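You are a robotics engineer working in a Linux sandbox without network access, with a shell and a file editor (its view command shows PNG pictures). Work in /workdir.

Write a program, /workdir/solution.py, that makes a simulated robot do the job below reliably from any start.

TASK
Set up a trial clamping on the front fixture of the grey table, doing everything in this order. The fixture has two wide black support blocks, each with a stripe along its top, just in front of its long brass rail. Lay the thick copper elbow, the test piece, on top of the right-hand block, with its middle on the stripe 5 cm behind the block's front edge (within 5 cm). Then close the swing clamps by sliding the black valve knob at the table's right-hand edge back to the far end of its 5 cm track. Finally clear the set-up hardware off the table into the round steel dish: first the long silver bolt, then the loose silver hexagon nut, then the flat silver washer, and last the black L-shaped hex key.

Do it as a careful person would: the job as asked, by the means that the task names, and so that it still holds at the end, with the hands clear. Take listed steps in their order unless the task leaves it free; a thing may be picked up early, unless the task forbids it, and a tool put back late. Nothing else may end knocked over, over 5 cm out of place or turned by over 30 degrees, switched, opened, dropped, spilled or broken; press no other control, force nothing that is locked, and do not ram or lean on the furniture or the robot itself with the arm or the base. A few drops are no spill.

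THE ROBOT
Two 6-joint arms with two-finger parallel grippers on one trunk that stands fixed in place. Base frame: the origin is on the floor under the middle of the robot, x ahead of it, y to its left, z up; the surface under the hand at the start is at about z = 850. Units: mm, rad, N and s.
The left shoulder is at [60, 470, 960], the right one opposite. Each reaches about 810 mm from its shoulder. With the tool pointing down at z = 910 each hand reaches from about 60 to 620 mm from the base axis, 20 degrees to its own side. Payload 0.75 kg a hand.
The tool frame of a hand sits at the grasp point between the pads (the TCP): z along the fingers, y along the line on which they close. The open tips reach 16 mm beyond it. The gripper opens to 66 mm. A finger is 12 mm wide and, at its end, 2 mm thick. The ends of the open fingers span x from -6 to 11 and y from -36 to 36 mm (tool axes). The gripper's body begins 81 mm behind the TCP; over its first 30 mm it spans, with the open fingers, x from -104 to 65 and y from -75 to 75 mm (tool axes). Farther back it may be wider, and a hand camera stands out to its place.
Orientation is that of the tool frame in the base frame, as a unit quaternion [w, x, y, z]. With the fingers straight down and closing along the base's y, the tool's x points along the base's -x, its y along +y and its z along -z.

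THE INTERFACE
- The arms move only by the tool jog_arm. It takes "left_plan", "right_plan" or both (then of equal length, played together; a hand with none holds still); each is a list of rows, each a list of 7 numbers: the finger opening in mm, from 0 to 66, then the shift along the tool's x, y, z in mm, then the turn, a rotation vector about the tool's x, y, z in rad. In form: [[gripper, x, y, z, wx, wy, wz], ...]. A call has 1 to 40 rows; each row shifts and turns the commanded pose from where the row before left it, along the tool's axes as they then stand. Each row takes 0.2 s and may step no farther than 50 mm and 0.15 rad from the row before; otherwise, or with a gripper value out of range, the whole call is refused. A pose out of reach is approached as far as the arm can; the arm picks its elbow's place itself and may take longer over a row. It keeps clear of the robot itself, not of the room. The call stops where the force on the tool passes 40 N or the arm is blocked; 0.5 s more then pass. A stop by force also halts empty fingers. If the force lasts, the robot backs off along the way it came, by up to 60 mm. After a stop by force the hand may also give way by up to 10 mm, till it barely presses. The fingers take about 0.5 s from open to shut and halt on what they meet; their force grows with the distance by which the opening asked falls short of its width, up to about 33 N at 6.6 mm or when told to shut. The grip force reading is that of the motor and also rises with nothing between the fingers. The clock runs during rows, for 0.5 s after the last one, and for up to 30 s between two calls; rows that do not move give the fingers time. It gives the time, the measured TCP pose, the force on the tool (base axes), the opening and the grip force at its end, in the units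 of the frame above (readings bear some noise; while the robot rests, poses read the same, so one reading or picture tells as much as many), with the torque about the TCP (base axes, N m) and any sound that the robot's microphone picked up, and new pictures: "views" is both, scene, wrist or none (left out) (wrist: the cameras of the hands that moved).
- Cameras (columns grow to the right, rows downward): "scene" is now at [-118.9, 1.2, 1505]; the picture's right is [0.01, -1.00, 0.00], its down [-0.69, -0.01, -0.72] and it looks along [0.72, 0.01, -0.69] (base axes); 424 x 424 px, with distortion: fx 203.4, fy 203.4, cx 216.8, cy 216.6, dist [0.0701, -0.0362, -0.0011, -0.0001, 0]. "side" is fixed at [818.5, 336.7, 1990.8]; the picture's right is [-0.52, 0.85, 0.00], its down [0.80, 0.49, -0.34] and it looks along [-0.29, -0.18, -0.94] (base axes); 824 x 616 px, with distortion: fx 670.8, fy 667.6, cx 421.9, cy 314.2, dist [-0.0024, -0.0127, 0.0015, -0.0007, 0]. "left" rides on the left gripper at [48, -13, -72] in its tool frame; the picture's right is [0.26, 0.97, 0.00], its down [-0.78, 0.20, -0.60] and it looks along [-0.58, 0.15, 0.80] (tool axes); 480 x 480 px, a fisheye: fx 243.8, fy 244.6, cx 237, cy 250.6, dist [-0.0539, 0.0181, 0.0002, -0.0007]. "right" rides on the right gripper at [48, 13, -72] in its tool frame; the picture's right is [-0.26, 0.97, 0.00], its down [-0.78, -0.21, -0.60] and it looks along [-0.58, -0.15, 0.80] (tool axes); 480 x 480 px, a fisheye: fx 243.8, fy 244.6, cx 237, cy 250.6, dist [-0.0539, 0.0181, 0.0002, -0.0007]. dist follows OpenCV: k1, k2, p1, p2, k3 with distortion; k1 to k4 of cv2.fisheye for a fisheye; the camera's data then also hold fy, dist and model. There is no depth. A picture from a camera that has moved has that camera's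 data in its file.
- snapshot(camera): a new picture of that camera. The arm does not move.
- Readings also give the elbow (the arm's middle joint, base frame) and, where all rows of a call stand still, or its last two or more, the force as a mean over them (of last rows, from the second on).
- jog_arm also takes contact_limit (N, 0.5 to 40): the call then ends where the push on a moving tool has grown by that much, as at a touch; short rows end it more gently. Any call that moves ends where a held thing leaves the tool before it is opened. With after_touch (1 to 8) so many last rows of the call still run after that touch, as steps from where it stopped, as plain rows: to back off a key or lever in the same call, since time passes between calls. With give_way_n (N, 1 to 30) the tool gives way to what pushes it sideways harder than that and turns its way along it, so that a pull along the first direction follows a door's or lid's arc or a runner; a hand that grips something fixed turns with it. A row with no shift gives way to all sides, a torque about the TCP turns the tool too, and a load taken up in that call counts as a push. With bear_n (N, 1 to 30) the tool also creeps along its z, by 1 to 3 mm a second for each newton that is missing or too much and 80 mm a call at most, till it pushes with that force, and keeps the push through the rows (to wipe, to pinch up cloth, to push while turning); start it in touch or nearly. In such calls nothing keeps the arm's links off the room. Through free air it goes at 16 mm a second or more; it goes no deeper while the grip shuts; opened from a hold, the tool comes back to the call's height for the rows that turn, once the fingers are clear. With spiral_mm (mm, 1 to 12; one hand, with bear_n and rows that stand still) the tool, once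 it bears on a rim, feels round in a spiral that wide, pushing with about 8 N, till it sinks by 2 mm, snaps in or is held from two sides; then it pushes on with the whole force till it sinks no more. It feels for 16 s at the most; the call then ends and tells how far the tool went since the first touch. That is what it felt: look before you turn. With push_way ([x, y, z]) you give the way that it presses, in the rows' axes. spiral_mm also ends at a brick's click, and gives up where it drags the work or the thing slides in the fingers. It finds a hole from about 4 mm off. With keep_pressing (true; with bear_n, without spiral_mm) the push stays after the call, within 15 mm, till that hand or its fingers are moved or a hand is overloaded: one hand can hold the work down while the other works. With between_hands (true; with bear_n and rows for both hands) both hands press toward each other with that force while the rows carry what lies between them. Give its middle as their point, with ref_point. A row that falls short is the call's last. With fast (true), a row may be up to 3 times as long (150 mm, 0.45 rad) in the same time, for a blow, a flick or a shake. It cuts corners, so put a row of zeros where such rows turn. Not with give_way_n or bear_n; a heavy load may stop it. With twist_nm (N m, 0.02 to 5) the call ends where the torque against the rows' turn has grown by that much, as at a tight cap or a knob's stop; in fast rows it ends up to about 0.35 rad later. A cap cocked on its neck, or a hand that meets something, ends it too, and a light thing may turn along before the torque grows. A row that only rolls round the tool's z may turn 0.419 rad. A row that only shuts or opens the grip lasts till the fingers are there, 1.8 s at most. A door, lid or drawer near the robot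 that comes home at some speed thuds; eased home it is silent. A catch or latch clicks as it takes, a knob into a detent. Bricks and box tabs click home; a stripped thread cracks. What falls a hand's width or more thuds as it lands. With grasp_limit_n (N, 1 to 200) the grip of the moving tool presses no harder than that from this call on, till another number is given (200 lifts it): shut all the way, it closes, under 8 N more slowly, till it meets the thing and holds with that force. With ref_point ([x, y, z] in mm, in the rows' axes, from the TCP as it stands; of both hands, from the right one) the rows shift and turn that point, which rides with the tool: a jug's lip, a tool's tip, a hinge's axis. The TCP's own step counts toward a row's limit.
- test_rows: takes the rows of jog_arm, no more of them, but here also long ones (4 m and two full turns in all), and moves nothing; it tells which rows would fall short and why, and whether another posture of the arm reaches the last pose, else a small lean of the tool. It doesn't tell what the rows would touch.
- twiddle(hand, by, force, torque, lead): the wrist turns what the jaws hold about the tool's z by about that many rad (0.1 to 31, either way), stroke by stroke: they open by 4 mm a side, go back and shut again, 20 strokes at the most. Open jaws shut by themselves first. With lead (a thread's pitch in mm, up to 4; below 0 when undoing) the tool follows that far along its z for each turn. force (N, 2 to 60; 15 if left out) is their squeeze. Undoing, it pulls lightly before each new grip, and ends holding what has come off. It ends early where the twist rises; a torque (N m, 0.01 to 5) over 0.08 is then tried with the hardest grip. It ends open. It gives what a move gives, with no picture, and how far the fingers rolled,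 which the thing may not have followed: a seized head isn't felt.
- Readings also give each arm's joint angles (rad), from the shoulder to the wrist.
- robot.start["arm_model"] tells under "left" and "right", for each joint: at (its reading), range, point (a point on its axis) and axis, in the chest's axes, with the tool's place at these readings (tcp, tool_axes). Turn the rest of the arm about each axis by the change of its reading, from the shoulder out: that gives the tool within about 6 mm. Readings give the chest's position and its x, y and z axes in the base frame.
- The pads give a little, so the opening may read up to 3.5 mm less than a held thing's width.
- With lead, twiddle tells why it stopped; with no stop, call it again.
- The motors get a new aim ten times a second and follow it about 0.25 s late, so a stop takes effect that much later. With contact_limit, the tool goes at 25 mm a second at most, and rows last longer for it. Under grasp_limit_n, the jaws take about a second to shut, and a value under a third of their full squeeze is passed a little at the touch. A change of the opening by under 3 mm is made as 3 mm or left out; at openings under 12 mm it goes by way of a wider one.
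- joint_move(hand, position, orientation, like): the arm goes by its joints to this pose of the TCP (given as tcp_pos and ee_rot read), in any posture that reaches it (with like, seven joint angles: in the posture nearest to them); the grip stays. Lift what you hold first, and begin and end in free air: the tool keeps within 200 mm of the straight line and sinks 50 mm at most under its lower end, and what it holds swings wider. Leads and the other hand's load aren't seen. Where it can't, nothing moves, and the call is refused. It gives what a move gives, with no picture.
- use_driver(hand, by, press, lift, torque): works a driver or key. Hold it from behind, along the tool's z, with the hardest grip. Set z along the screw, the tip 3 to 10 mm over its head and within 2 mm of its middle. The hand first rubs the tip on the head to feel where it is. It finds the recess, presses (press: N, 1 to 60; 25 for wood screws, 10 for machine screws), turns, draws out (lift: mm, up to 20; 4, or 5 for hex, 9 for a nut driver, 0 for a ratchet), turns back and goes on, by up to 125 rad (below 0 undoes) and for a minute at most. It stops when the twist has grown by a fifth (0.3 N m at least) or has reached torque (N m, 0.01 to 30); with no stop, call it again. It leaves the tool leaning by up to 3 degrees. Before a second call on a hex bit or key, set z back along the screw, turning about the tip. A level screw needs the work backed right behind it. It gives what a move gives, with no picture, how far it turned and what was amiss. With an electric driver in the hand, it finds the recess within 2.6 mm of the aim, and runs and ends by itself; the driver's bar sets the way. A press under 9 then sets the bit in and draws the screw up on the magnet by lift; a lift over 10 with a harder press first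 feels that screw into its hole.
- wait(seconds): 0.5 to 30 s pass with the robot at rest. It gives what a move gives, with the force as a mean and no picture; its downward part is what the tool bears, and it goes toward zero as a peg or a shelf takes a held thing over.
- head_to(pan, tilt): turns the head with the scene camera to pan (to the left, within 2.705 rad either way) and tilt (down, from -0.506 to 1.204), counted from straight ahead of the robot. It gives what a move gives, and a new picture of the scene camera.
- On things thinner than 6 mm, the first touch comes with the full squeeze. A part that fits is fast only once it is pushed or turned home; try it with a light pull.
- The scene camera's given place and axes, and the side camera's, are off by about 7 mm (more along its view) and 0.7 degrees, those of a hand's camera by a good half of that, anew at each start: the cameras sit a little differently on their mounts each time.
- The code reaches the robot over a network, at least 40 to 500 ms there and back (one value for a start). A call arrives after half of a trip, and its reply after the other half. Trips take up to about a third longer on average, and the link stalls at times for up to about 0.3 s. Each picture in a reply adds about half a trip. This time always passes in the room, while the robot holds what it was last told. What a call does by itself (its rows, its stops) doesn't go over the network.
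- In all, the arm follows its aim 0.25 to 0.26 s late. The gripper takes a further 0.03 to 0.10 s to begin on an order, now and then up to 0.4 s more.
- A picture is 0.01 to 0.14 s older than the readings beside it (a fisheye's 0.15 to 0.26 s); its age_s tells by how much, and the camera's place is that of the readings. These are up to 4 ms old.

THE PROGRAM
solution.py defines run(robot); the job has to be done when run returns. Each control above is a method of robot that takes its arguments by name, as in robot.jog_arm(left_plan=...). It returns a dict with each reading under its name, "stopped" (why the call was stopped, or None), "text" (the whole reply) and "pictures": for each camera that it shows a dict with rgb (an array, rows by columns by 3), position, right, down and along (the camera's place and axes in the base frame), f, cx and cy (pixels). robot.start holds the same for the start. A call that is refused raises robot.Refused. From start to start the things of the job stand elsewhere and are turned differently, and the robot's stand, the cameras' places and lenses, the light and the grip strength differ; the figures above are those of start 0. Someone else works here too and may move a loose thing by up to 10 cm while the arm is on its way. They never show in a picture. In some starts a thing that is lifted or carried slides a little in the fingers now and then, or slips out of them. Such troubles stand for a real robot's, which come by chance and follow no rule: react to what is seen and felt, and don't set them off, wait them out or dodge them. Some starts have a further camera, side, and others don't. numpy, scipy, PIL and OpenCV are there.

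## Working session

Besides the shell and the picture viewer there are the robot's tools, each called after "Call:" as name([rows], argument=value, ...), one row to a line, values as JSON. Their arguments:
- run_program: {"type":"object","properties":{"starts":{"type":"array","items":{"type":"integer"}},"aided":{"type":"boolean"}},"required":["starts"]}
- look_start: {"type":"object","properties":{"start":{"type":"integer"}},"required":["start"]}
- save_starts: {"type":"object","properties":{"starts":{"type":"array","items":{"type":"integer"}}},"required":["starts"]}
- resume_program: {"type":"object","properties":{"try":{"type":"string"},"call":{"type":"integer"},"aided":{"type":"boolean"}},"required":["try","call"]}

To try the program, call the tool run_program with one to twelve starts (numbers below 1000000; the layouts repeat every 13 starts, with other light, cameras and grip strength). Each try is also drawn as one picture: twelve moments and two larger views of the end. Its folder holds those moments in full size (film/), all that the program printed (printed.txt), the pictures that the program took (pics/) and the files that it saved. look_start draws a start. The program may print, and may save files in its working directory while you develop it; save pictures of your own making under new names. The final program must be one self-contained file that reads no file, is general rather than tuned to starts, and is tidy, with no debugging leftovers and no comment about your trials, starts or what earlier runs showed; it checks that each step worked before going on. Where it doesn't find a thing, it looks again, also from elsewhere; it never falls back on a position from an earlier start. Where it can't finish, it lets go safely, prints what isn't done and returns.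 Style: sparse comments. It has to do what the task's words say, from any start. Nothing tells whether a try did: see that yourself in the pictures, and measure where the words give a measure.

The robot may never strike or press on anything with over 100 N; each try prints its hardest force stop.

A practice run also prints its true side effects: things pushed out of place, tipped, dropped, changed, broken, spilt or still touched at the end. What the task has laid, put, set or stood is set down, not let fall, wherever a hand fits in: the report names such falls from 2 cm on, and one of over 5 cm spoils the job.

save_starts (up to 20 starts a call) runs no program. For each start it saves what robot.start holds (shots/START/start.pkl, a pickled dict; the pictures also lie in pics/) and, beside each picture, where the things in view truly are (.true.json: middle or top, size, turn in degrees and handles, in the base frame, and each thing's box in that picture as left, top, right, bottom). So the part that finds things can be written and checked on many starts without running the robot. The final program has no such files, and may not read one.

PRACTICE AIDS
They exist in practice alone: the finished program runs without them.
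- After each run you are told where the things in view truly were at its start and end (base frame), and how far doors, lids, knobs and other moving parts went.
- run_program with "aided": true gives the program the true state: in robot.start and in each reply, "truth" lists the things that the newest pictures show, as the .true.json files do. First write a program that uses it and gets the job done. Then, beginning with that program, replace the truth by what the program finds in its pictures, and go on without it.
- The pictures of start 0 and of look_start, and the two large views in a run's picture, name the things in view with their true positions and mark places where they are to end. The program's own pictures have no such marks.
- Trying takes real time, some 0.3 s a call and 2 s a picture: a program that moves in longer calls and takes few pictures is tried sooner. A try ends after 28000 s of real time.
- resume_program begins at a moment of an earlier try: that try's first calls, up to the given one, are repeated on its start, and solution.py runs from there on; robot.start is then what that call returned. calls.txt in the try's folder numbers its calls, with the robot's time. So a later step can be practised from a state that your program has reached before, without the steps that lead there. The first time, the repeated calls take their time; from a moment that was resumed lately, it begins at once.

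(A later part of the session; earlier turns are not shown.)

```bash
cd /workdir && cat src/p8_job.py
```

```text
# ---------------------------------------------------------------- the job

ELBOW_SPOT = np.array([BLOCK[0, 0] + 44, BLOCK[1].mean() - 17])
FLOORS = {0.0: (-10, 312, -10, 1215), PLATE_HEIGHT: (325, 580, 235, 1000), BLOCK_HEIGHT: (*BLOCK[0], *BLOCK[1])}
FREE_PLACES = corners(np.arange(50, 250, 25.0), np.arange(50, 860, 25.0))
DISH_GRID = Grid.around((0, 0), 64, 1.0, FLOOR_HEIGHT + 3)


def around(xy, reach, floor=0.0):
    x0, x1, y0, y1 = FLOORS[floor]
    return max(xy[0] - reach, x0), min(xy[0] + reach, x1), max(xy[1] - reach, y0), min(xy[1] + reach, y1)


def cheapest(options):
    return min(options, key=lambda option: option[0])


class Job:
    def __init__(self, robot):
        self.robot = robot
        self.arms = [Arm(robot, "left"), Arm(robot, "right")]
        self.map = TableMap()
        self.things, self.last_seen, self.fell_at, self.done = {}, {}, {}, set()
        self.dish, self.dish_blur, self.dish_slid = None, 9.0, 0.0
        self.brass, self.contents, self.kept_free = np.zeros(DISH_GRID.pts.shape[:2], bool), [], []
        self.tolerance = 11.0

    # ------------------------------------------------ seeing

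    def get_bearings(self):
        """Finds the table with the head camera and starts the map from that picture."""
        for arm in self.arms:
            arm.park()
        level, pic = frame(-TABLE_HEIGHT * Z), self.robot.start["pictures"]["scene"]
        table, fit = find_table(View(pic, level))
        for extra, other_pan in zip((0, 0.2, -0.2, 0.1, -0.1, 0.3, -0.3), (0, 0.6, -0.6, 1.1, -1.1, 0.3, -0.3)):
            x, y = apply(table, [(150, 420, 0)])[0, :2] - pic["position"][:2]
            pan = np.arctan2(y, x) + extra if fit > 0.4 else other_pan
            pic = self.robot.head_to(pan=float(pan), tilt=0.8)["pictures"]["scene"]
            table, fit = find_table(View(pic, level))
            base = np.linalg.inv(table) @ level
            view = View(pic, base)
            for arm in self.arms:
                arm.base = base
                for link in arm.links():
                    view.cover(view.free, link, 1)
            if fit > 0.4 and settle_on_screws(view) >= 4:
                self.notice_dish(view)
                self.map.add(view, self.bare(view))
                return
        raise Trouble("the table was not found")

    def bare(self, view, floor=0.0, but=None):
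        """Mask of the pixels in which nothing known stands on that floor or hides a thing of this kind."""
        free, level = view.free.copy(), floor + (but.level if but else 0)
        bodies = [body for body in FIXED if body[:, 2].max() > floor]
        if self.dish is not None:
            rim, foot = (DISH_RIM + 1, 58) if but else (DISH_RIM + 3, 68)
            bodies.append(np.r_[circle(rim, DISH_HEIGHT, 20), circle(foot, 0, 20)] + np.r_[self.dish, 0])
        for body in bodies:
            view.cover(free, np.c_[body[:, :2], np.maximum(body[:, 2], min(level, body[:, 2].max()))], 1)
        for thing in self.things.values():
            for part in thing.parts() if thing.kind is not but else ():
                view.cover(free, part, 2)
        return free

    def locate_by_map(self, arm, view, spread):
        guess = view.pose.copy()
        for turn in [np.zeros(3)] + [s * axis for axis in (Z, X, Y) for s in (2, -2)]:
            view.pose = frame(guess[:3, 3], rot(turn * np.sqrt(np.diag(spread)[3:])) @ guess[:3, :3])
            fit, info = self.map.align(view, self.bare, spread * (1 + turn @ turn))
            off = twist(guess, view.pose)
            if fit > 0.4 and off @ np.linalg.solve(spread + np.diag([4] * 3 + [1e-4] * 3), off) < 50:
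                arm.correct(view.pose, info)
                return True
        return False

    @staticmethod
    def locate_by_block(arm, view):
        shift, fit = find_block(view)
        if fit > 0.3:
            arm.correct(shifted(view.pose, -shift), np.diag([0.5] * 3 + [0] * 3))
        return fit > 0.3

    def look(self, arm, floor=0.0):
        """Locates the hand by its latest picture and brings the things on that floor up to date."""
        spread, view = arm.camera_spread(), arm.view()
        on_block = floor == BLOCK_HEIGHT
        view.sure = self.locate_by_block(arm, view) if on_block else self.locate_by_map(arm, view, spread)
        view.pose = arm.camera()
        if view.sure and not on_block:
            view.shows_dish = self.notice_dish(view)
        if view.sure or floor > 0:
            held = {a.load.thing.kind for a in self.arms if a.load is not None}
            for kind in (ELBOW,) if floor > 0 else (PEN, *WANTED):
                if kind not in self.done | held:
                    self.notice(view, kind, floor)
        if view.sure and not on_block:
            self.map.add(view, self.bare(view))
        return view

    def notice_dish(self, view):
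        xy, fit, known = self.dish, 0.0, self.dish is not None
        if known:
            shown = view.flat((circle(DISH_RIM, DISH_HEIGHT) + np.r_[xy, 0])[None])[1].mean()
            if shown < 0.4 or view.footprint(np.r_[xy, 0]) > max(2.2, self.dish_blur):
                return False
            xy, fit = find_dish(view, around(xy, 14))
        if fit < 0.3:
            wide = find_dish(view, around(self.dish, 130) if known else (20, 280, 20, 1100))
            xy, fit = max((xy, fit), wide, key=lambda found: found[1])
        if fit < 0.22:
            return False
        blur_mm = view.footprint(np.r_[xy, 0])
        if not known or np.linalg.norm(xy - self.dish) > 6 or blur_mm < 1.2 * self.dish_blur:
            self.dish, self.dish_blur = xy, blur_mm
            if blur_mm < 1.6:
                brass, seen = brass_on_floor(view, xy, DISH_GRID)
                self.brass[seen] = brass[seen]
        return True

    def notice(self, view, kind, floor):
        """Confirms or drops the known place of a thing, and looks for it while that place is in doubt."""
        known, free = self.things.get(kind), self.bare(view, floor, but=kind)
        if (known is not None and known.floor == floor and view.footprint(known.pose[:3, 3]) < max(1.3, known.blur_mm)
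                and view.flat(np.concatenate(known.parts())[None], None, free)[1].mean() > 0.8):
            again = refine(view, known, free)
            if again.score < 0.85 * kind.enough:
                self.forget(kind)
            elif again.blur_mm < 1.3 * known.blur_mm or np.linalg.norm(again.xy - known.xy) > 4:
                self.things[kind] = again
        known, height = self.things.get(kind), view.eye[2] - floor
        x0, x1, y0, y1 = area = around(view.eye[:2] + 0.5 * height * view.pose[:2, 2], max(1.1 * height, 140), floor)
        if min(x1 - x0, y1 - y0) > 40 and (known is None or known.score < kind.enough + 0.15):
            found = spot(view, kind, area, free, floor)
            if found is not None and found.blur_mm < 1.9 and found.score > (kind.enough if known is None else
                                                                           known.score + 0.05):
                self.things[kind] = found

    def forget(self, kind):
        if kind in self.things:
            self.last_seen[kind] = self.things.pop(kind).pose[:3, 3]

    def look_at(self, target, distance, heading=0.0, arms=None):
        """Looks at a place with the hand that does it most easily; returns the view, if there is one."""
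        room = self.room()
        options = [(cost + 0.8 * arm.parked, arm, pose) for arm in arms or self.arms
                   for cost, pose in viewpoints(arm, np.array(target, float), distance, heading, room)]
        if not options:
            return None
        _, arm, pose = cheapest(options)
        if arm.load is None:
            arm.grip = 66.0
        self.travel(arm, pose, picture=True)
        return self.look(arm, target[2])

    def hiding_places(self, kinds):
        """Where to look next, as arguments for look_at."""
        lost = [kind for kind in kinds if kind in self.last_seen and kind not in self.things]
        for kind, heading in itertools.product(lost, (0, 1.3, -1.3)):
            yield self.last_seen[kind], 220, heading
        for y in (90, 280, 470, 660, 850):
            yield (130, y, 0), 260, 0
        if ELBOW in lost:
            yield (*ELBOW_SPOT, BLOCK_HEIGHT), 180, 0
            for y in (450, 560, 680):
                yield (370, y, PLATE_HEIGHT), 230, 0
        for a in np.arange(5) * 0.4 * np.pi if self.dish is not None else ():
            yield (*self.dish + 100 * rz(a)[:2, 0], 0), 200, a + np.pi
        for (x, heading), y in itertools.product(((200, 0.9), (60, -0.9)), range(60, 1150, 170)):
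            yield (x, y, 0), 230, heading

    def search(self, kinds):
        """Looks around until these things and the dish are found."""
        for place in self.hiding_places(kinds):
            if self.dish is not None and all(kind in self.things for kind in kinds):
                break
            self.look_at(*place)

    # ------------------------------------------------ moving

    def room(self, but=None):
        bodies = [circle(7, 3, 8) + head * [1, 1, 0] for head in SCREW_HEADS] + FIXED
        bodies += [circle(95, 170) + arm.place * [1, 1, 0] for arm in self.arms]
        bodies += [part for thing in self.things.values() if thing.kind is not but for part in thing.parts()]
        bodies.sort(key=lambda pts: pts[:, 2].max())
        if self.dish is not None:
            n, blobs = cv2.connectedComponents(self.brass.astype(np.uint8))
            screws = [DISH_GRID.pts[blobs == i] + 4 * Z for i in range(1, n) if (blobs == i).sum() > 5]
            kept = self.kept_free if KEY in self.things and but is not KEY else []
            bodies += [pts + np.r_[self.dish, 0] for pts in DISH_STEPS + kept + screws + self.contents]
        return Room(bodies)

    def travel(self, arm, goal, picture=False):
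        for other in self.arms:
            if other is not arm and not other.parked:
                self.retire(other)
        room = self.room()
        for _ in range(6):
            path = route(arm, goal, room)
            if path is None:
                ready = arm.pose_at(np.array([(arm.q[0] + arm.joints(goal)[0]) / 2, 0.15, 1.5, 0, 1.2, 0]))
                path = route(arm, ready, room)
                if path is None:
                    break
                arm.follow(path)
            elif arm.follow(path, picture):
                return
        raise Mishap("the %s hand found no free way" % arm.name)

    def rise(self, arm):
        """Lifts the hand straight up, clear of what is under it."""
        pts = apply(arm.pose, near_points(arm))
        lift = max(self.room().heights[Room.cells(pts)].max() + 25, CARRY_HEIGHT) - pts[:, 2].min()
        if lift > 5:
            arm.move(shifted(arm.pose, lift * Z))

    def retire(self, arm):
        """Takes the empty hand up and back to its own side."""
        self.rise(arm)
        for _ in range(4):
            path = route(arm, arm.base @ arm.rest, self.room())
            if path is None:
                break
            if arm.follow(path):
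                arm.parked = True
                return
        arm.follow(line(arm.pose, shifted(arm.pose, 90 * Z - 40 * arm.pose[:3, 2]), 20))
        arm.park()

    # ------------------------------------------------ picking and placing

    def plan(self, thing, goal_for):
        """The best (cost, arm, load, opening, pose of the thing when set down)."""
        room = self.room(but=thing.kind)
        options = [(cost + (0.5 if arm.parked else 0.1 * abs(arm.joints(pose)[5] - arm.q[5])), arm, pose, opening)
                   for arm in self.arms for cost, pose, opening in grasps(arm, thing, room)]
        goal, best = goal_for(thing, room), (np.inf, None, None, None, None)
        for cost, arm, pose, opening in sorted(options, key=lambda option: option[0]):
            if cost + goal.costs.min() < best[0] - 0.15:
                load = Load(thing, np.linalg.inv(pose) @ thing.pose)
                more, _, lie = put_down(arm, load, room, goal)
                best = cheapest([best, (cost + more, arm, load, opening, lie)])
        return best

    def pick(self, kind, goal_for):
        """Hovers over the thing until a close picture confirms its place, then takes it; returns the arm."""
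        load = None
        for attempt in range(7):
            self.search([kind])
            if kind not in self.things:
                raise Missing("the %s was not found" % kind.name)
            thing = self.things[kind]
            if load is None or not thing.near(load.thing):
                _, arm, load, opening, _ = self.plan(thing, goal_for)
                if arm is None:
                    _, arm, load, opening, _ = self.plan(thing, self.between_arms)
                if self.clearance(thing) < (25 if arm is None else -2) and self.slide_dish(thing):
                    load = None
                    continue
                if arm is None:
                    raise Trouble("no hand can take the %s" % kind.name)
            thing.blur_mm, arm.grip = 9.0, 66.0
            self.travel(arm, above(thing.pose @ np.linalg.inv(load.held), thing.floor), picture=True)
            sure = self.look(arm, thing.floor).sure
            seen = self.things.get(kind)
            if seen is thing and not (sure and attempt > 1 and thing.score > kind.enough + 0.1):
                self.forget(kind)
            elif seen is not None and seen.near(thing):
                self.grasp(arm, Load(seen, load.held), opening)
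                return arm
        raise Trouble("the %s could not be made out from close by" % kind.name)

    def clearance(self, thing):
        """Level distance of a thing from the rim of the dish."""
        if self.dish is None:
            return np.inf
        return np.linalg.norm(apply(thing.pose, thing.foot)[:, :2] - self.dish, axis=1).min() - DISH_RIM

    def slide_dish(self, thing):
        """Slides the dish a little away from a thing that has come to lie under its rim, if that can be done."""
        far = min(28.0, 40 - self.dish_slid)
        room, middle, options = self.room(), np.r_[self.dish, DISH_HEIGHT - 9], []
        c = corners(np.arange(12) * np.pi / 6, np.arange(6) * 0.1)
        R = pointing(c[:, 0], c[:, 1])
        for arm, turn in itertools.product(self.arms, (0, 0.4, -0.4, 0.8, -0.8)):
            way = rz(np.arctan2(*(self.dish - thing.xy)[::-1]) + turn) @ X
            rim = circle(DISH_RIM + 4, n=72) + far * way
            rim = rim[np.linalg.norm(rim, axis=1) > DISH_RIM + 6] + middle
            if far > 8 and room.heights[Room.cells(rim)].max() < 4 and (middle + far * way)[:2].min() > 35:
                start, end = (frame(middle + r * way - 16 * R[..., 2], R) for r in (45, DISH_RIM - 9 + far))
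                cost = np.max([arm.strain(poses) for poses in (start, shifted(start, 25 * Z), end)], 0)
                cost += c[:, 1] ** 2 + turn ** 2 + np.where(room.gap(apply(end, HAND_POINTS), 5) < 10, np.inf, 0)
                options.append((cost.min(), arm, start[cost.argmin()], end[cost.argmin()], way))
        cost, arm, start, end, way = cheapest(options + [(np.inf,) * 5])
        if cost == np.inf:
            return False
        arm.grip = 0.0
        self.travel(arm, shifted(start, 25 * Z), picture=True)
        self.look(arm)
        arm.steer(start)
        self.dish, self.dish_blur, self.dish_slid = self.dish + far * way[:2], 9.0, self.dish_slid + far
        arm.move(end, 4)
        arm.move(shifted(end, -12 * way), 6)
        self.rise(arm)
        self.look_at((*thing.xy, 0), 220, np.arctan2(way[1], way[0]))
        return True

    def grasp(self, arm, load, opening):
        kind, pose = load.thing.kind, load.thing.pose @ np.linalg.inv(load.held)
        self.forget(kind)
        arm.grip = opening
        arm.steer(shifted(pose, (kind.height + 10) * Z))
        stop = arm.feel(pose, -Z, 15)
        if stop is not None and stop < -7:
            raise Mishap("the fingers met something on their way down")
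        arm.set_fingers(0.0)
        if not max(kind.width - 5, 1.2) < arm.opening < kind.width + 4:
            arm.set_fingers(opening)
            raise Mishap("the fingers missed it")
        arm.load = load
        arm.move(above(pose, load.thing.floor), 10)

    def placing(self, arm, goal_for):
        """Tool pose and pose of the thing to set the load down; out of reach, it is left for the other hand."""
        room = self.room()
        _, pose, lie = put_down(arm, arm.load, room, goal_for(arm.load.thing, room))
        if pose is None:
            self.set_on_table(arm, self.between_arms)
            raise Mishap("it has to be taken anew")
        return pose, lie

    @staticmethod
    def lower(arm, pose):
        """Lowers the load until the hand feels the ground; returns how far under the pose that is."""
        arm.steer(shifted(pose, 24 * Z))
        stop = arm.feel(pose, -Z, 18)
        return np.inf if stop is None else stop

    @staticmethod
    def release(arm, pose, floor):
        arm.load = None
        arm.set_fingers(min(arm.opening + 1 + NARROW_SPARE, 66.0))
        arm.move(above(pose, floor), 10, picture=True)

    def close_by(self, thing, room):
        hand = next(arm for arm in self.arms if arm.load is not None).pose[:2, 3]
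        return Goal(thing, room, FREE_PLACES, 0.0, np.linalg.norm(FREE_PLACES - hand, axis=1) / 100)

    def between_arms(self, thing, room):
        far = np.max([np.linalg.norm(FREE_PLACES - arm.place[:2], axis=1) for arm in self.arms], 0)
        return Goal(thing, room, FREE_PLACES, 0.0, far / 30)

    def set_on_table(self, arm, goal_for):
        kind, room = arm.load.thing.kind, self.room()
        _, pose, lie = put_down(arm, arm.load, room, goal_for(arm.load.thing, room))
        if pose is None:
            raise Trouble("there is no free place for the %s" % kind.name)
        self.travel(arm, above(pose, 0), picture=True)
        self.look(arm)
        self.lower(arm, pose)
        self.last_seen[kind] = lie[:3, 3]
        self.release(arm, pose, 0)
        self.look(arm)

    def transfer(self, kind, goal_for, set_down):
        for _ in range(10):
            try:
                for arm in self.arms:
                    if not arm.parked:
                        self.rise(arm)
                set_down(next((arm for arm in self.arms if arm.load is not None), None) or self.pick(kind, goal_for))
                self.done.add(kind)
                return
            except Mishap as mishap:
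                print("The %s: %s. Trying again." % (kind.name, mishap))
                if isinstance(mishap, Slip):
                    x, y = next(arm for arm in self.arms if not arm.parked).pose[:2, 3]
                    floor = 0 if x < 325 else BLOCK_HEIGHT if x > BLOCK[0, 0] - 20 else PLATE_HEIGHT
                    self.last_seen[kind] = self.fell_at[kind] = np.array([x, y, floor])
        raise Trouble("the %s could not be brought to its place" % kind.name)

    def leave(self, arm):
        """Sets down whatever the hand still holds and takes it out of the way."""
        if arm.load is not None:
            self.rise(arm)
            self.set_on_table(arm, self.close_by)
        if not arm.parked:
            self.retire(arm)

    # ------------------------------------------------ the steps

    def lay_elbow(self):
        self.transfer(ELBOW, self.on_block, self.set_on_block)

    @staticmethod
    def on_block(thing, room):
        short = np.arange(0.0, 13, 3)
        return Goal(thing, room, ELBOW_SPOT - short[:, None] * [1, 0], BLOCK_HEIGHT, (short / 10) ** 2)

    def set_on_block(self, arm):
        pose, lie = self.placing(arm, self.on_block)
        self.travel(arm, above(pose, BLOCK_HEIGHT), picture=True)
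        self.look(arm, BLOCK_HEIGHT)
        if self.lower(arm, pose) == np.inf:
            raise Mishap("the hand did not feel the block")
        self.release(arm, pose, BLOCK_HEIGHT)
        self.last_seen[ELBOW] = lie[:3, 3]
        self.search([ELBOW])
        laid = self.things.get(ELBOW)
        if laid is None or gap(laid.pose, lie)[0] > 30:
            raise Mishap("it does not lie where it should")
        rear = apply(laid.pose, laid.foot)[:, 0].max()
        askew = max(gap(laid.pose, lie)[0], rear - PAD_FRONT + 14) > self.tolerance
        if askew and self.plan(laid, self.on_block)[1] is not None:
            self.tolerance += 3
            raise Mishap("it lies a little off")

    def close_clamps(self):
        c, room = corners(np.arange(-4, 5) * 0.15, np.arange(0.45, 0.9, 0.1)), self.room()
        R = pointing(c[:, 0], c[:, 1])
        touch = frame(KNOB_FACE - 16 * R[..., 2] + 2.5 * R[..., 0], R)
        over, before, end = (shifted(touch, d) for d in ((-18, 0, 45), -18 * X, KNOB_TRAVEL * X))
        options = []
        for arm in self.arms:
            cost = (np.max([arm.strain(poses) for poses in (over, before, shifted(end, 8 * X))], 0)
                    + c[:, 0] ** 2 + (c[:, 1] - 0.6) ** 2 + room.crowding(before, fingers(0), 21))
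            options.append((cost.min(), arm, cost.argmin()))
        cost, arm, i = cheapest(options)
        if cost == np.inf:
            raise Trouble("the valve knob is out of reach")
        near_end, ends_felt = None, 0
        for heading in (0, 0, 0.4, -0.4, 0.2, -0.2):
            try:
                self.rise(arm)
                view = self.look_at((240, 65, 0), 210, heading, [arm])
                travel, fit = find_knob(view) if view and view.sure else (0, 0)
                if fit < 0.4:
                    continue
                if near_end is None:
                    near_end = travel if travel < 9 else 0.0
                if ends_felt and travel - near_end > KNOB_TRAVEL - 1.8 * ends_felt:
                    return
                arm.grip = 0.0
                self.travel(arm, over[i])
                arm.steer(before[i])
                arm.move(shifted(end[i], -20 * X), 4)
                stop = arm.feel(end[i], X, 12, 1.5)
                ends_felt += stop is not None and stop > -9
                arm.move(shifted(arm.pose, -15 * X), 8)
            except Mishap as mishap:
                print("The valve knob: %s. Trying again." % mishap)
        raise Trouble("the valve knob did not reach the end of its track")

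    def clear(self, kind):
        if not self.kept_free and KEY in self.things:
            lie = self.plan(self.things[KEY], self.in_dish)[4]
            if lie is not None:
                self.kept_free = self.things[KEY].parts(shifted(lie, -np.r_[self.dish, 0]))
        try:
            self.transfer(kind, self.in_dish, self.set_in_dish)
        except Missing:
            if kind not in self.fell_at or np.linalg.norm(self.fell_at[kind][:2] - self.dish) > DISH_RIM + 20:
                raise
            print("The %s slipped over the dish and is not on the table; taking it to be in the dish." % kind.name)
            self.done.add(kind)

    def in_dish(self, thing, room):
        if self.dish is None:
            raise Trouble("the dish was not found")
        places = corners(*[np.arange(-54, 55, 3.0)] * 2)
        return Goal(thing, room, places[np.linalg.norm(places, axis=1) < DISH_FLOOR - 8] + self.dish, FLOOR_HEIGHT)

    def set_in_dish(self, arm):
        thing, hover = arm.load.thing, None
        for heading in (0, 1, -1, 0, 2, -2):
            pose, lie = self.placing(arm, self.in_dish)
            if hover is not None and gap(pose, hover)[0] < 50:
                break
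            self.travel(arm, above(pose, FLOOR_HEIGHT), picture=True)
            self.dish_blur, hover = 9.0, pose
            if not self.look(arm).shows_dish:
                self.look_at((*self.dish, 0), 260, heading, [arm])
                hover = None
        else:
            raise Trouble("the dish was not found")
        self.travel(arm, above(pose, FLOOR_HEIGHT))
        if not -19 < self.lower(arm, pose) < 10:
            raise Mishap("the hand did not feel the floor of the dish")
        self.release(arm, pose, FLOOR_HEIGHT)
        self.look(arm)
        lie = shifted(lie, -np.r_[self.dish, 0])
        if np.linalg.norm(lie[:2, 3]) > DISH_RIM:
            self.last_seen[thing.kind] = np.r_[lie[:2, 3] + self.dish, 0]
            raise Mishap("the dish is no longer under it")
        self.contents += thing.parts(lie)


def run(robot):
    job = Job(robot)
    steps = [("lay the copper elbow on the block", job.lay_elbow), ("close the swing clamps", job.close_clamps)]
    steps += [("put the %s into the dish" % kind.name, lambda kind=kind: job.clear(kind))
              for kind in (BOLT, NUT, WASHER, KEY)]
    try:
        job.get_bearings()
        job.search(WANTED)
        while steps:
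            steps[0][1]()
            steps.pop(0)
    except Exception as trouble:
        print("Stopped: %s. Not done: %s." % (trouble, "; ".join(name for name, _ in steps)))
    for arm in sorted(job.arms, key=lambda arm: arm.load is None):
        for _ in range(3):
            try:
                job.leave(arm)
                break
            except (Trouble, robot.Refused) as trouble:
                print("The %s hand is not clear yet: %s." % (arm.name, trouble))
```

Call:
run_program(starts=[32,33,34,35,36,37,38,39,40,41,42,43])

```text
start 32: the program ran to its end; ended at 304 s after 145 calls; force stops 0; side effects: none; picture: runs/015_start32/film.png
truly, at the start (base frame, mm): copper elbow middle [356.0, 389.0, 862.0], turned 171.0 degrees; front fixture top [745.0, 455.0, 940.0], turned -90.0 degrees; clamp slide valve middle [599.0, -148.0, 884.0], slid to 0.0 (shut 0.0, open 50.0); bolt middle [309.0, -54.0, 859.0], turned 105.0 degrees; screw dish middle [407.0, 179.0, 871.0], turned 91.0 degrees; nut middle [371.0, 64.0, 854.0], turned -80.0 degrees; washer middle [530.0, 299.0, 851.0], turned -40.0 degrees; hex key middle [449.0, 360.0, 852.0], turned -5.0 degrees; screw middle [389.0, 198.0, 867.0], turned 110.0 degrees; screw middle [407.0, 199.0, 867.0], turned 103.0 degrees; screw middle [425.0, 200.0, 867.0], turned 95.0 degrees; screw middle [389.0, 162.0, 867.0], turned 107.0 degrees; screw middle [407.0, 163.0, 867.0], turned 99.0 degrees; screw middle [425.0, 164.0, 867.0], turned 91.0 degrees
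truly, at the end (base frame, mm): copper elbow middle [745.0, 346.0, 952.0], turned 92.0 degrees; front fixture top [745.0, 455.0, 940.0], turned -90.0 degrees; clamp slide valve middle [649.0, -148.0, 884.0], slid to 50.0 (shut 0.0, open 50.0); bolt middle [370.0, 186.0, 873.0], turned 89.0 degrees; screw dish middle [407.0, 179.0, 871.0], turned 91.0 degrees; nut middle [445.0, 153.0, 868.0], turned -30.0 degrees; washer middle [399.0, 224.0, 865.0], turned -130.0 degrees; hex key middle [412.0, 155.0, 866.0], turned 0.0 degrees; marker pen middle [423.0, 841.0, 859.0], turned -90.0 degrees
truly, parts that move: clamp slide valve slides from 0 (shut) to 50 (open) mm: 0 at the start, 0 to 50 on the way, 50 at the end; front inner swing clamp turns from -3 (shut) to 78 (open) degrees: 78 at the start, -3 to 78 on the way, -3 at the end; front outer swing clamp turns from -3 (shut) to 78 (open) degrees: 78 at the start, -3 to 78 on the way, -3 at the end; drive cabinet fan turns from 0 (shut) to 360 (open) degrees: -0 at the start, -0 to -0 on the way, -0 at the end

start 33: the program ran to its end; ended at 323 s after 150 calls; force stops 0; side effects: none; picture: runs/015_start33/film.png
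truly, at the start (base frame, mm): copper elbow middle [466.0, 332.0, 862.0], turned -9.0 degrees; front fixture top [745.0, 455.0, 940.0], turned -90.0 degrees; clamp slide valve middle [599.0, -148.0, 884.0], slid to 0.0 (shut 0.0, open 50.0); bolt middle [474.0, -92.0, 859.0], turned -180.0 degrees; screw dish middle [436.0, 31.0, 871.0], turned 99.0 degrees; nut middle [483.0, -186.0, 854.0], turned 74.0 degrees; washer middle [396.0, 144.0, 851.0], turned 93.0 degrees; hex key middle [398.0, 218.0, 852.0], turned 128.0 degrees; screw middle [415.0, 47.0, 867.0], turned 119.0 degrees; screw middle [421.0, 12.0, 867.0], turned 115.0 degrees; screw middle [433.0, 50.0, 867.0], turned 111.0 degrees; screw middle [439.0, 15.0, 867.0], turned 107.0 degrees; screw middle [450.0, 54.0, 867.0], turned 103.0 degrees; screw middle [456.0, 19.0, 867.0], turned 99.0 degrees
truly, at the end (base frame, mm): copper elbow middle [749.0, 349.0, 953.0], turned 66.0 degrees; front fixture top [745.0, 455.0, 940.0], turned -90.0 degrees; clamp slide valve middle [649.0, -148.0, 884.0], slid to 50.0 (shut 0.0, open 50.0); bolt middle [478.0, 38.0, 873.0], turned -90.0 degrees; screw dish middle [436.0, 31.0, 871.0], turned 99.0 degrees; nut middle [429.0, 81.0, 868.0], turned -91.0 degrees; washer middle [428.0, 11.0, 871.0], turned 91.0 degrees; hex key middle [419.0, 26.0, 866.0], turned -91.0 degrees; marker pen middle [423.0, 687.0, 859.0], turned -90.0 degrees
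truly, parts that move: clamp slide valve slides from 0 (shut) to 50 (open) mm: 0 at the start, 0 to 50 on the way, 50 at the end; front inner swing clamp turns from -3 (shut) to 78 (open) degrees: 78 at the start, 78 to 78 on the way, 78 at the end; front outer swing clamp turns from -3 (shut) to 78 (open) degrees: 78 at the start, 78 to 78 on the way, 78 at the end; drive cabinet fan turns from 0 (shut) to 360 (open) degrees: -0 at the start, -0 to -0 on the way, -0 at the end

start 34: the program ran to its end; ended at 8 s after 3 calls; force stops 0; side effects: none; picture: runs/015_start34/film.png
truly, at the start (base frame, mm): copper elbow middle [358.0, 395.0, 862.0], turned 103.0 degrees; front fixture top [745.0, 355.0, 940.0], turned -90.0 degrees; clamp slide valve middle [599.0, -248.0, 884.0], slid to 0.0 (shut 0.0, open 50.0); bolt middle [441.0, -105.0, 859.0], turned -155.0 degrees; screw dish middle [394.0, 135.0, 871.0], turned 0.0 degrees; nut middle [472.0, -182.0, 854.0], turned -152.0 degrees; washer middle [424.0, 227.0, 851.0], turned -12.0 degrees; hex key middle [399.0, 298.0, 852.0], turned 121.0 degrees; screw middle [378.0, 153.0, 867.0], turned 16.0 degrees; screw middle [378.0, 135.0, 867.0], turned 8.0 degrees; screw middle [379.0, 117.0, 867.0], turned 0.0 degrees; screw middle [414.0, 153.0, 867.0], turned 20.0 degrees; screw middle [414.0, 135.0, 867.0], turned 12.0 degrees; screw middle [415.0, 117.0, 867.0], turned 4.0 degrees
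truly, at the end (base frame, mm): copper elbow middle [358.0, 395.0, 862.0], turned 103.0 degrees; front fixture top [745.0, 355.0, 940.0], turned -90.0 degrees; clamp slide valve middle [599.0, -248.0, 884.0], slid to 0.0 (shut 0.0, open 50.0); bolt middle [441.0, -105.0, 859.0], turned -155.0 degrees; screw dish middle [394.0, 135.0, 871.0], turned 0.0 degrees; nut middle [472.0, -182.0, 854.0], turned -152.0 degrees; washer middle [424.0, 227.0, 851.0], turned -12.0 degrees; hex key middle [399.0, 298.0, 852.0], turned 121.0 degrees; marker pen middle [423.0, 704.0, 859.0], turned -90.0 degrees
truly, parts that move: clamp slide valve slides from 0 (shut) to 50 (open) mm: 0 at the start, 0 to 0 on the way, 0 at the end
Stopped: it found no way there; nothing moved. Not done: lay the copper elbow on the block; close the swing clamps; put the bolt into the dish; put the nut into the dish; put the washer into the dish; put the hex key into the dish.
, line 871, in park
    self.take(self.robot.joint_move(hand=self.name, position=self.rest[:3, 3].tolist(),
              ~~~~~~~~~~~~~~~~~~~~~^^^^^^^^^^^^^^^^^^^^^^^^^^^^^^^^^^^^^^^^^^^^^^^^^^^^
                                    orientation=[float(v) for v in (w, x, y, z)]))
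                                    ^^^^^^^^^^^^^^^^^^^^^^^^^^^^^^^^^^^^^^^^^^^^^
           ~~~~~~~~~~~~^^
Refused: it found no way there; nothing moved

start 35: the program ran to its end; ended at 349 s after 174 calls; force stops 0; side effects: none; picture: runs/015_start35/film.png
truly, at the start (base frame, mm): copper elbow middle [216.0, 796.0, 862.0], turned -17.0 degrees; front fixture top [645.0, 755.0, 940.0], turned -90.0 degrees; clamp slide valve middle [499.0, 152.0, 884.0], slid to 0.0 (shut 0.0, open 50.0); bolt middle [315.0, 195.0, 859.0], turned 90.0 degrees; screw dish middle [330.0, 418.0, 871.0], turned 5.0 degrees; nut middle [372.0, 269.0, 854.0], turned -90.0 degrees; washer middle [364.0, 664.0, 851.0], turned -30.0 degrees; hex key middle [264.0, 538.0, 852.0], turned -170.0 degrees; screw middle [352.0, 402.0, 867.0], turned 9.0 degrees; screw middle [349.0, 420.0, 867.0], turned 17.0 degrees; screw middle [348.0, 438.0, 867.0], turned 25.0 degrees; screw middle [316.0, 399.0, 867.0], turned 5.0 degrees; screw middle [314.0, 417.0, 867.0], turned 13.0 degrees; screw middle [312.0, 435.0, 867.0], turned 21.0 degrees
truly, at the end (base frame, mm): copper elbow middle [647.0, 646.0, 952.0], turned -7.0 degrees; front fixture top [645.0, 755.0, 940.0], turned -90.0 degrees; clamp slide valve middle [549.0, 152.0, 884.0], slid to 50.0 (shut 0.0, open 50.0); bolt middle [333.0, 379.0, 873.0], turned 179.0 degrees; screw dish middle [331.0, 418.0, 871.0], turned 5.0 degrees; washer middle [295.0, 404.0, 865.0], turned -91.0 degrees; hex key middle [329.0, 435.0, 866.0], turned 172.0 degrees; screw middle [313.0, 435.0, 867.0], turned 21.0 degrees; screw middle [317.0, 416.0, 867.0], turned 13.0 degrees; screw middle [349.0, 438.0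, 867.0], turned 25.0 degrees; screw middle [318.0, 399.0, 867.0], turned 5.0 degrees; screw middle [351.0, 420.0, 867.0], turned 17.0 degrees; screw middle [353.0, 402.0, 867.0], turned 9.0 degrees
truly, parts that move: clamp slide valve slides from 0 (shut) to 50 (open) mm: 0 at the start, 0 to 50 on the way, 50 at the end; front inner swing clamp turns from -3 (shut) to 78 (open) degrees: 78 at the start, -3 to 78 on the way, -3 at the end; front outer swing clamp turns from -3 (shut) to 78 (open) degrees: 78 at the start, -3 to 78 on the way, -3 at the end; drive cabinet fan turns from 0 (shut) to 360 (open) degrees: -0 at the start, -0 to -0 on the way, -0 at the end
The bolt: it slipped out of the fingers. Trying again.

start 36: the program ran to its end; ended at 370 s after 177 calls; force stops 0; side effects: none; picture: runs/015_start36/film.png
truly, at the start (base frame, mm): copper elbow middle [404.0, -145.0, 862.0], turned -73.0 degrees; front fixture top [745.0, -45.0, 940.0], turned -90.0 degrees; clamp slide valve middle [599.0, -648.0, 884.0], slid to 0.0 (shut 0.0, open 50.0); bolt middle [355.0, -652.0, 859.0], turned -162.0 degrees; screw dish middle [390.0, -427.0, 871.0], turned -90.0 degrees; nut middle [422.0, -526.0, 854.0], turned 89.0 degrees; washer middle [548.0, -290.0, 851.0], turned 163.0 degrees; hex key middle [455.0, -258.0, 852.0], turned -84.0 degrees; screw middle [372.0, -448.0, 867.0], turned -86.0 degrees; screw middle [372.0, -412.0, 867.0], turned -90.0 degrees; screw middle [390.0, -447.0, 867.0], turned -78.0 degrees; screw middle [390.0, -411.0, 867.0], turned -82.0 degrees; screw middle [408.0, -447.0, 867.0], turned -70.0 degrees; screw middle [408.0, -411.0, 867.0], turned -74.0 degrees; marker pen middle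 [423.0, 235.0, 859.0], turned -90.0 degrees
truly, at the end (base frame, mm): copper elbow middle [742.0, -158.0, 952.0], turned 17.0 degrees; front fixture top [745.0, -45.0, 940.0], turned -90.0 degrees; clamp slide valve middle [649.0, -648.0, 884.0], slid to 50.0 (shut 0.0, open 50.0); bolt middle [356.0, -430.0, 873.0], turned -77.0 degrees; screw dish middle [392.0, -427.0, 871.0], turned -91.0 degrees; nut middle [395.0, -380.0, 868.0], turned 89.0 degrees; washer middle [436.0, -428.0, 865.0], turned 133.0 degrees; hex key middle [406.0, -445.0, 870.0], turned 20.0 degrees; screw middle [374.0, -447.0, 867.0], turned -87.0 degrees; screw middle [391.0, -446.0, 867.0], turned -79.0 degrees; screw middle [374.0, -411.0, 867.0], turned -91.0 degrees; screw middle [405.0, -445.0, 867.0], turned -68.0 degrees; screw middle [392.0, -410.0, 867.0], turned -83.0 degrees; screw middle [410.0, -410.0, 867.0], turned -75.0 degrees
truly, parts that move: clamp slide valve slides from 0 (shut) to 50 (open) mm: 0 at the start, 0 to 50 on the way, 50 at the end; front inner swing clamp turns from -3 (shut) to 78 (open) degrees: 78 at the start, -3 to 78 on the way, -3 at the end; front outer swing clamp turns from -3 (shut) to 78 (open) degrees: 78 at the start, 78 to 78 on the way, 78 at the end; drive cabinet fan turns from 0 (shut) to 360 (open) degrees: -0 at the start, -0 to -0 on the way, -0 at the end
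The washer: the fingers missed it. Trying again.

start 37: the program ran to its end; ended at 337 s after 152 calls; force stops 0; side effects: none; picture: runs/015_start37/film.png
truly, at the start (base frame, mm): copper elbow middle [446.0, 363.0, 862.0], turned 106.0 degrees; front fixture top [745.0, 355.0, 940.0], turned -90.0 degrees; clamp slide valve middle [599.0, -248.0, 884.0], slid to 0.0 (shut 0.0, open 50.0); bolt middle [378.0, -130.0, 859.0], turned -30.0 degrees; screw dish middle [489.0, 4.0, 871.0], turned -76.0 degrees; nut middle [462.0, -257.0, 854.0], turned -138.0 degrees; washer middle [504.0, 148.0, 851.0], turned 170.0 degrees; hex key middle [365.0, 276.0, 852.0], turned 71.0 degrees; screw middle [468.0, 14.0, 867.0], turned -76.0 degrees; screw middle [485.0, 20.0, 867.0], turned -68.0 degrees; screw middle [477.0, -20.0, 867.0], turned -72.0 degrees; screw middle [503.0, 24.0, 867.0], turned -60.0 degrees; screw middle [494.0, -15.0, 867.0], turned -64.0 degrees; screw middle [511.0, -11.0, 867.0], turned -56.0 degrees
truly, at the end (base frame, mm): copper elbow middle [745.0, 248.0, 952.0], turned 82.0 degrees; front fixture top [745.0, 355.0, 940.0], turned -90.0 degrees; clamp slide valve middle [649.0, -248.0, 884.0], slid to 50.0 (shut 0.0, open 50.0); bolt middle [531.0, 9.0, 873.0], turned -91.0 degrees; screw dish middle [490.0, 4.0, 871.0], turned -75.0 degrees; nut middle [506.0, -36.0, 868.0], turned 151.0 degrees; washer middle [488.0, 49.0, 865.0], turned 143.0 degrees; hex key middle [469.0, -1.0, 866.0], turned -90.0 degrees; marker pen middle [423.0, 661.0, 859.0], turned -90.0 degrees
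truly, parts that move: clamp slide valve slides from 0 (shut) to 50 (open) mm: 0 at the start, 0 to 50 on the way, 50 at the end; front inner swing clamp turns from -3 (shut) to 78 (open) degrees: 78 at the start, -3 to 78 on the way, -3 at the end; front outer swing clamp turns from -3 (shut) to 78 (open) degrees: 78 at the start, 78 to 78 on the way, 78 at the end; drive cabinet fan turns from 0 (shut) to 360 (open) degrees: -0 at the start, -0 to -0 on the way, -0 at the end

start 38: the program ran to its end; ended at 629 s after 222 calls; force stops 0; side effects: none; picture: runs/015_start38/film.png
truly, at the start (base frame, mm): copper elbow middle [381.0, 350.0, 862.0], turned -46.0 degrees; front fixture top [745.0, 355.0, 940.0], turned -90.0 degrees; clamp slide valve middle [599.0, -248.0, 884.0], slid to 0.0 (shut 0.0, open 50.0); bolt middle [462.0, -177.0, 859.0], turned -88.0 degrees; screw dish middle [423.0, -11.0, 871.0], turned -94.0 degrees; nut middle [417.0, -147.0, 854.0], turned -159.0 degrees; washer middle [516.0, 194.0, 851.0], turned 131.0 degrees; hex key middle [362.0, 112.0, 852.0], turned -167.0 degrees
truly, at the end (base frame, mm): copper elbow middle [748.0, 251.0, 953.0], turned 61.0 degrees; front fixture top [745.0, 355.0, 940.0], turned -90.0 degrees; clamp slide valve middle [649.0, -248.0, 884.0], slid to 50.0 (shut 0.0, open 50.0); bolt middle [384.0, -11.0, 873.0], turned -91.0 degrees; screw dish middle [422.0, -11.0, 871.0], turned -94.0 degrees; nut middle [426.0, -54.0, 868.0], turned -148.0 degrees; washer middle [426.0, 10.0, 869.0], turned 164.0 degrees; hex key middle [443.0, -7.0, 866.0], turned 83.0 degrees; marker pen middle [423.0, 632.0, 859.0], turned -90.0 degrees
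truly, parts that move: clamp slide valve slides from 0 (shut) to 50 (open) mm: 0 at the start, 0 to 50 on the way, 50 at the end; front inner swing clamp turns from -3 (shut) to 78 (open) degrees: 78 at the start, -3 to 78 on the way, -3 at the end; front outer swing clamp turns from -3 (shut) to 78 (open) degrees: 78 at the start, -3 to 78 on the way, -3 at the end; drive cabinet fan turns from 0 (shut) to 360 (open) degrees: -0 at the start, -0 to -0 on the way, -0 at the end

start 39: the program ran to its end; ended at 328 s after 160 calls; force stops 1, the hardest at 40 N; side effects: none; picture: runs/015_start39/film.png
truly, at the start (base frame, mm): copper elbow middle [339.0, 358.0, 862.0], turned 177.0 degrees; front fixture top [745.0, 355.0, 940.0], turned -90.0 degrees; clamp slide valve middle [599.0, -248.0, 884.0], slid to 0.0 (shut 0.0, open 50.0); bolt middle [333.0, -216.0, 859.0], turned -52.0 degrees; screw dish middle [406.0, 55.0, 871.0], turned 6.0 degrees; nut middle [483.0, -70.0, 854.0], turned 89.0 degrees; washer middle [344.0, 180.0, 851.0], turned 143.0 degrees; hex key middle [429.0, 214.0, 852.0], turned -163.0 degrees; screw middle [388.0, 71.0, 867.0], turned 22.0 degrees; screw middle [390.0, 53.0, 867.0], turned 14.0 degrees; screw middle [424.0, 75.0, 867.0], turned 26.0 degrees; screw middle [393.0, 35.0, 867.0], turned 6.0 degrees; screw middle [425.0, 57.0, 867.0], turned 18.0 degrees; screw middle [428.0, 39.0, 867.0], turned 10.0 degrees
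truly, at the end (base frame, mm): copper elbow middle [749.0, 248.0, 952.0], turned 75.0 degrees; front fixture top [745.0, 355.0, 940.0], turned -90.0 degrees; clamp slide valve middle [649.0, -248.0, 884.0], slid to 50.0 (shut 0.0, open 50.0); bolt middle [408.0, 23.0, 873.0], turned 179.0 degrees; screw dish middle [406.0, 55.0, 871.0], turned 6.0 degrees; nut middle [452.0, 66.0, 868.0], turned 60.0 degrees; washer middle [368.0, 37.0, 865.0], turned -98.0 degrees; hex key middle [408.0, 74.0, 866.0], turned 172.0 degrees; marker pen middle [423.0, 706.0, 859.0], turned -90.0 degrees
truly, parts that move: clamp slide valve slides from 0 (shut) to 50 (open) mm: 0 at the start, 0 to 50 on the way, 50 at the end; front inner swing clamp turns from -3 (shut) to 78 (open) degrees: 78 at the start, -3 to 78 on the way, -3 at the end; front outer swing clamp turns from -3 (shut) to 78 (open) degrees: 78 at the start, 78 to 78 on the way, 78 at the end

start 40: the program ran to its end; ended at 382 s after 162 calls; force stops 0; side effects: none; picture: runs/015_start40/film.png
truly, at the start (base frame, mm): copper elbow middle [520.0, 299.0, 862.0], turned 154.0 degrees; front fixture top [745.0, 405.0, 940.0], turned -90.0 degrees; clamp slide valve middle [599.0, -198.0, 884.0], slid to 0.0 (shut 0.0, open 50.0); bolt middle [364.0, -125.0, 859.0], turned 78.0 degrees; screw dish middle [477.0, -43.0, 871.0], turned 3.0 degrees; nut middle [539.0, -191.0, 854.0], turned -133.0 degrees; washer middle [481.0, 129.0, 851.0], turned -71.0 degrees; hex key middle [527.0, 109.0, 852.0], turned 79.0 degrees; screw middle [463.0, -62.0, 867.0], turned 3.0 degrees; screw middle [461.0, -44.0, 867.0], turned 11.0 degrees; screw middle [460.0, -26.0, 867.0],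 turned 19.0 degrees; screw middle [499.0, -60.0, 867.0], turned 7.0 degrees; screw middle [497.0, -42.0, 867.0], turned 15.0 degrees; screw middle [496.0, -24.0, 867.0], turned 23.0 degrees
truly, at the end (base frame, mm): copper elbow middle [745.0, 298.0, 952.0], turned 90.0 degrees; front fixture top [745.0, 405.0, 940.0], turned -90.0 degrees; clamp slide valve middle [649.0, -198.0, 884.0], slid to 50.0 (shut 0.0, open 50.0); bolt middle [486.0, -80.0, 873.0], turned 13.0 degrees; screw dish middle [477.0, -43.0, 871.0], turned 3.0 degrees; nut middle [440.0, -55.0, 868.0], turned -59.0 degrees; washer middle [523.0, -50.0, 865.0], turned -72.0 degrees; hex key middle [477.0, -24.0, 866.0], turned -180.0 degrees; marker pen middle [504.0, 602.0, 859.0], turned -90.0 degrees
truly, parts that move: clamp slide valve slides from 0 (shut) to 50 (open) mm: 0 at the start, 0 to 50 on the way, 50 at the end; front inner swing clamp turns from -3 (shut) to 78 (open) degrees: 78 at the start, -3 to 78 on the way, -3 at the end; front outer swing clamp turns from -3 (shut) to 78 (open) degrees: 78 at the start, 78 to 78 on the way, 78 at the end; drive cabinet fan turns from 0 (shut) to 360 (open) degrees: -0 at the start, -0 to -0 on the way, -0 at the end
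The nut: the fingers met something on their way down. Trying again.

start 41: the program ran to its end; ended at 369 s after 155 calls; force stops 0; side effects: none; picture: runs/015_start41/film.png
truly, at the start (base frame, mm): copper elbow middle [516.0, 320.0, 862.0], turned 147.0 degrees; front fixture top [745.0, 355.0, 940.0], turned -90.0 degrees; clamp slide valve middle [599.0, -248.0, 884.0], slid to 0.0 (shut 0.0, open 50.0); bolt middle [410.0, -200.0, 859.0], turned 72.0 degrees; screw dish middle [390.0, 36.0, 871.0], turned -90.0 degrees; nut middle [452.0, -119.0, 854.0], turned -132.0 degrees; washer middle [535.0, 169.0, 851.0], turned -32.0 degrees; hex key middle [332.0, 200.0, 852.0], turned 26.0 degrees; screw middle [372.0, 51.0, 867.0], turned -90.0 degrees; screw middle [390.0, 52.0, 867.0], turned -82.0 degrees; screw middle [372.0, 15.0, 867.0], turned -86.0 degrees; screw middle [408.0, 52.0, 867.0], turned -74.0 degrees; screw middle [390.0, 16.0, 867.0], turned -78.0 degrees; screw middle [408.0, 16.0, 867.0], turned -70.0 degrees
truly, at the end (base frame, mm): copper elbow middle [753.0, 247.0, 953.0], turned 75.0 degrees; front fixture top [745.0, 355.0, 940.0], turned -90.0 degrees; clamp slide valve middle [649.0, -248.0, 884.0], slid to 50.0 (shut 0.0, open 50.0); bolt middle [439.0, 32.0, 872.0], turned -91.0 degrees; screw dish middle [390.0, 36.0, 871.0], turned -90.0 degrees; nut middle [390.0, 84.0, 868.0], turned 29.0 degrees; washer middle [409.0, -7.0, 865.0], turned -61.0 degrees; hex key middle [374.0, 33.0, 866.0], turned -91.0 degrees; marker pen middle [423.0, 699.0, 859.0], turned -90.0 degrees
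truly, parts that move: clamp slide valve slides from 0 (shut) to 50 (open) mm: 0 at the start, 0 to 50 on the way, 50 at the end; front inner swing clamp turns from -3 (shut) to 78 (open) degrees: 78 at the start, -3 to 78 on the way, -3 at the end; front outer swing clamp turns from -3 (shut) to 78 (open) degrees: 78 at the start, -3 to 78 on the way, -3 at the end; drive cabinet fan turns from 0 (shut) to 360 (open) degrees: -0 at the start, -0 to -0 on the way, -0 at the end

start 42: the program ran to its end; ended at 480 s after 176 calls; force stops 2, the hardest at 42 N; side effects: washer m1 was dropped, not set down; washer was let fall 7 cm into its place; picture: runs/015_start42/film.png
truly, at the start (base frame, mm): copper elbow middle [392.0, 839.0, 862.0], turned 71.0 degrees; front fixture top [645.0, 855.0, 940.0], turned -90.0 degrees; clamp slide valve middle [499.0, 252.0, 884.0], slid to 0.0 (shut 0.0, open 50.0); bolt middle [301.0, 336.0, 859.0], turned 81.0 degrees; screw dish middle [258.0, 551.0, 871.0], turned 177.0 degrees; nut middle [391.0, 371.0, 854.0], turned -120.0 degrees; washer middle [377.0, 747.0, 851.0], turned -116.0 degrees; hex key middle [301.0, 718.0, 852.0], turned 104.0 degrees; screw middle [273.0, 532.0, 867.0], turned -167.0 degrees; screw middle [274.0, 550.0, 867.0], turned -175.0 degrees; screw middle [238.0, 534.0, 867.0], turned -163.0 degrees; screw middle [274.0, 568.0, 867.0], turned 177.0 degrees; screw middle [238.0, 552.0, 867.0], turned -171.0 degrees; screw middle [238.0, 570.0, 867.0], turned -179.0 degrees
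truly, at the end (base frame, mm): copper elbow middle [645.0, 747.0, 953.0], turned 93.0 degrees; front fixture top [645.0, 855.0, 940.0], turned -90.0 degrees; clamp slide valve middle [549.0, 252.0, 884.0], slid to 50.0 (shut 0.0, open 50.0); bolt middle [257.0, 589.0, 873.0], turned 178.0 degrees; screw dish middle [259.0, 551.0, 871.0], turned 177.0 degrees; nut middle [211.0, 554.0, 868.0], turned -60.0 degrees; washer middle [289.0, 594.0, 875.0], turned 111.0 degrees; hex key middle [261.0, 534.0, 866.0], turned -8.0 degrees; screw middle [239.0, 570.0, 867.0], turned -179.0 degrees; screw middle [239.0, 552.0, 867.0], turned -171.0 degrees; screw middle [238.0, 534.0, 867.0], turned -163.0 degrees; screw middle [275.0, 568.0, 867.0], turned 177.0 degrees; screw middle [275.0, 550.0, 867.0], turned -175.0 degrees; screw middle [274.0, 532.0, 867.0], turned -167.0 degrees
truly, parts that move: clamp slide valve slides from 0 (shut) to 50 (open) mm: 0 at the start, 0 to 50 on the way, 50 at the end; front inner swing clamp turns from -3 (shut) to 78 (open) degrees: 78 at the start, -3 to 78 on the way, -3 at the end; front outer swing clamp turns from -3 (shut) to 78 (open) degrees: 78 at the start, -3 to 78 on the way, -3 at the end; drive cabinet fan turns from 0 (shut) to 360 (open) degrees: -0 at the start, -0 to -0 on the way, -0 at the end
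The washer: it slipped out of the fingers. Trying again.
The washer slipped over the dish and is not on the table; taking it to be in the dish.

start 43: the program ran to its end; ended at 284 s after 144 calls; force stops 0; side effects: none; picture: runs/015_start43/film.png
truly, at the start (base frame, mm): copper elbow middle [456.0, 378.0, 862.0], turned 142.0 degrees; front fixture top [745.0, 405.0, 940.0], turned -90.0 degrees; clamp slide valve middle [599.0, -198.0, 884.0], slid to 0.0 (shut 0.0, open 50.0); bolt middle [442.0, -170.0, 859.0], turned 158.0 degrees; screw dish middle [468.0, 18.0, 871.0], turned 27.0 degrees; nut middle [441.0, -227.0, 854.0], turned 170.0 degrees; washer middle [414.0, 183.0, 851.0], turned 162.0 degrees; hex key middle [333.0, 188.0, 852.0], turned 124.0 degrees; screw middle [453.0, 11.0, 867.0], turned 35.0 degrees; screw middle [462.0, -5.0, 867.0], turned 27.0 degrees; screw middle [445.0, 27.0, 867.0], turned 43.0 degrees; screw middle [477.0, 43.0, 867.0], turned 47.0 degrees; screw middle [485.0, 27.0, 867.0], turned 39.0 degrees; screw middle [494.0, 11.0, 867.0], turned 31.0 degrees
truly, at the end (base frame, mm): copper elbow middle [745.0, 294.0, 952.0], turned 93.0 degrees; front fixture top [745.0, 405.0, 940.0], turned -90.0 degrees; clamp slide valve middle [649.0, -198.0, 884.0], slid to 50.0 (shut 0.0, open 50.0); bolt middle [443.0, 45.0, 873.0], turned -137.0 degrees; screw dish middle [468.0, 18.0, 871.0], turned 27.0 degrees; nut middle [429.0, 4.0, 868.0], turned 149.0 degrees; washer middle [504.0, 45.0, 865.0], turned 126.0 degrees; hex key middle [479.0, 2.0, 866.0], turned 23.0 degrees; marker pen middle [423.0, 680.0, 859.0], turned -90.0 degrees
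truly, parts that move: clamp slide valve slides from 0 (shut) to 50 (open) mm: 0 at the start, 0 to 50 on the way, 50 at the end; front inner swing clamp turns from -3 (shut) to 78 (open) degrees: 78 at the start, -3 to 78 on the way, -3 at the end; front outer swing clamp turns from -3 (shut) to 78 (open) degrees: 78 at the start, 78 to 78 on the way, 78 at the end; drive cabinet fan turns from 0 (shut) to 360 (open) degrees: -0 at the start, -0 to -0 on the way, -0 at the end
```

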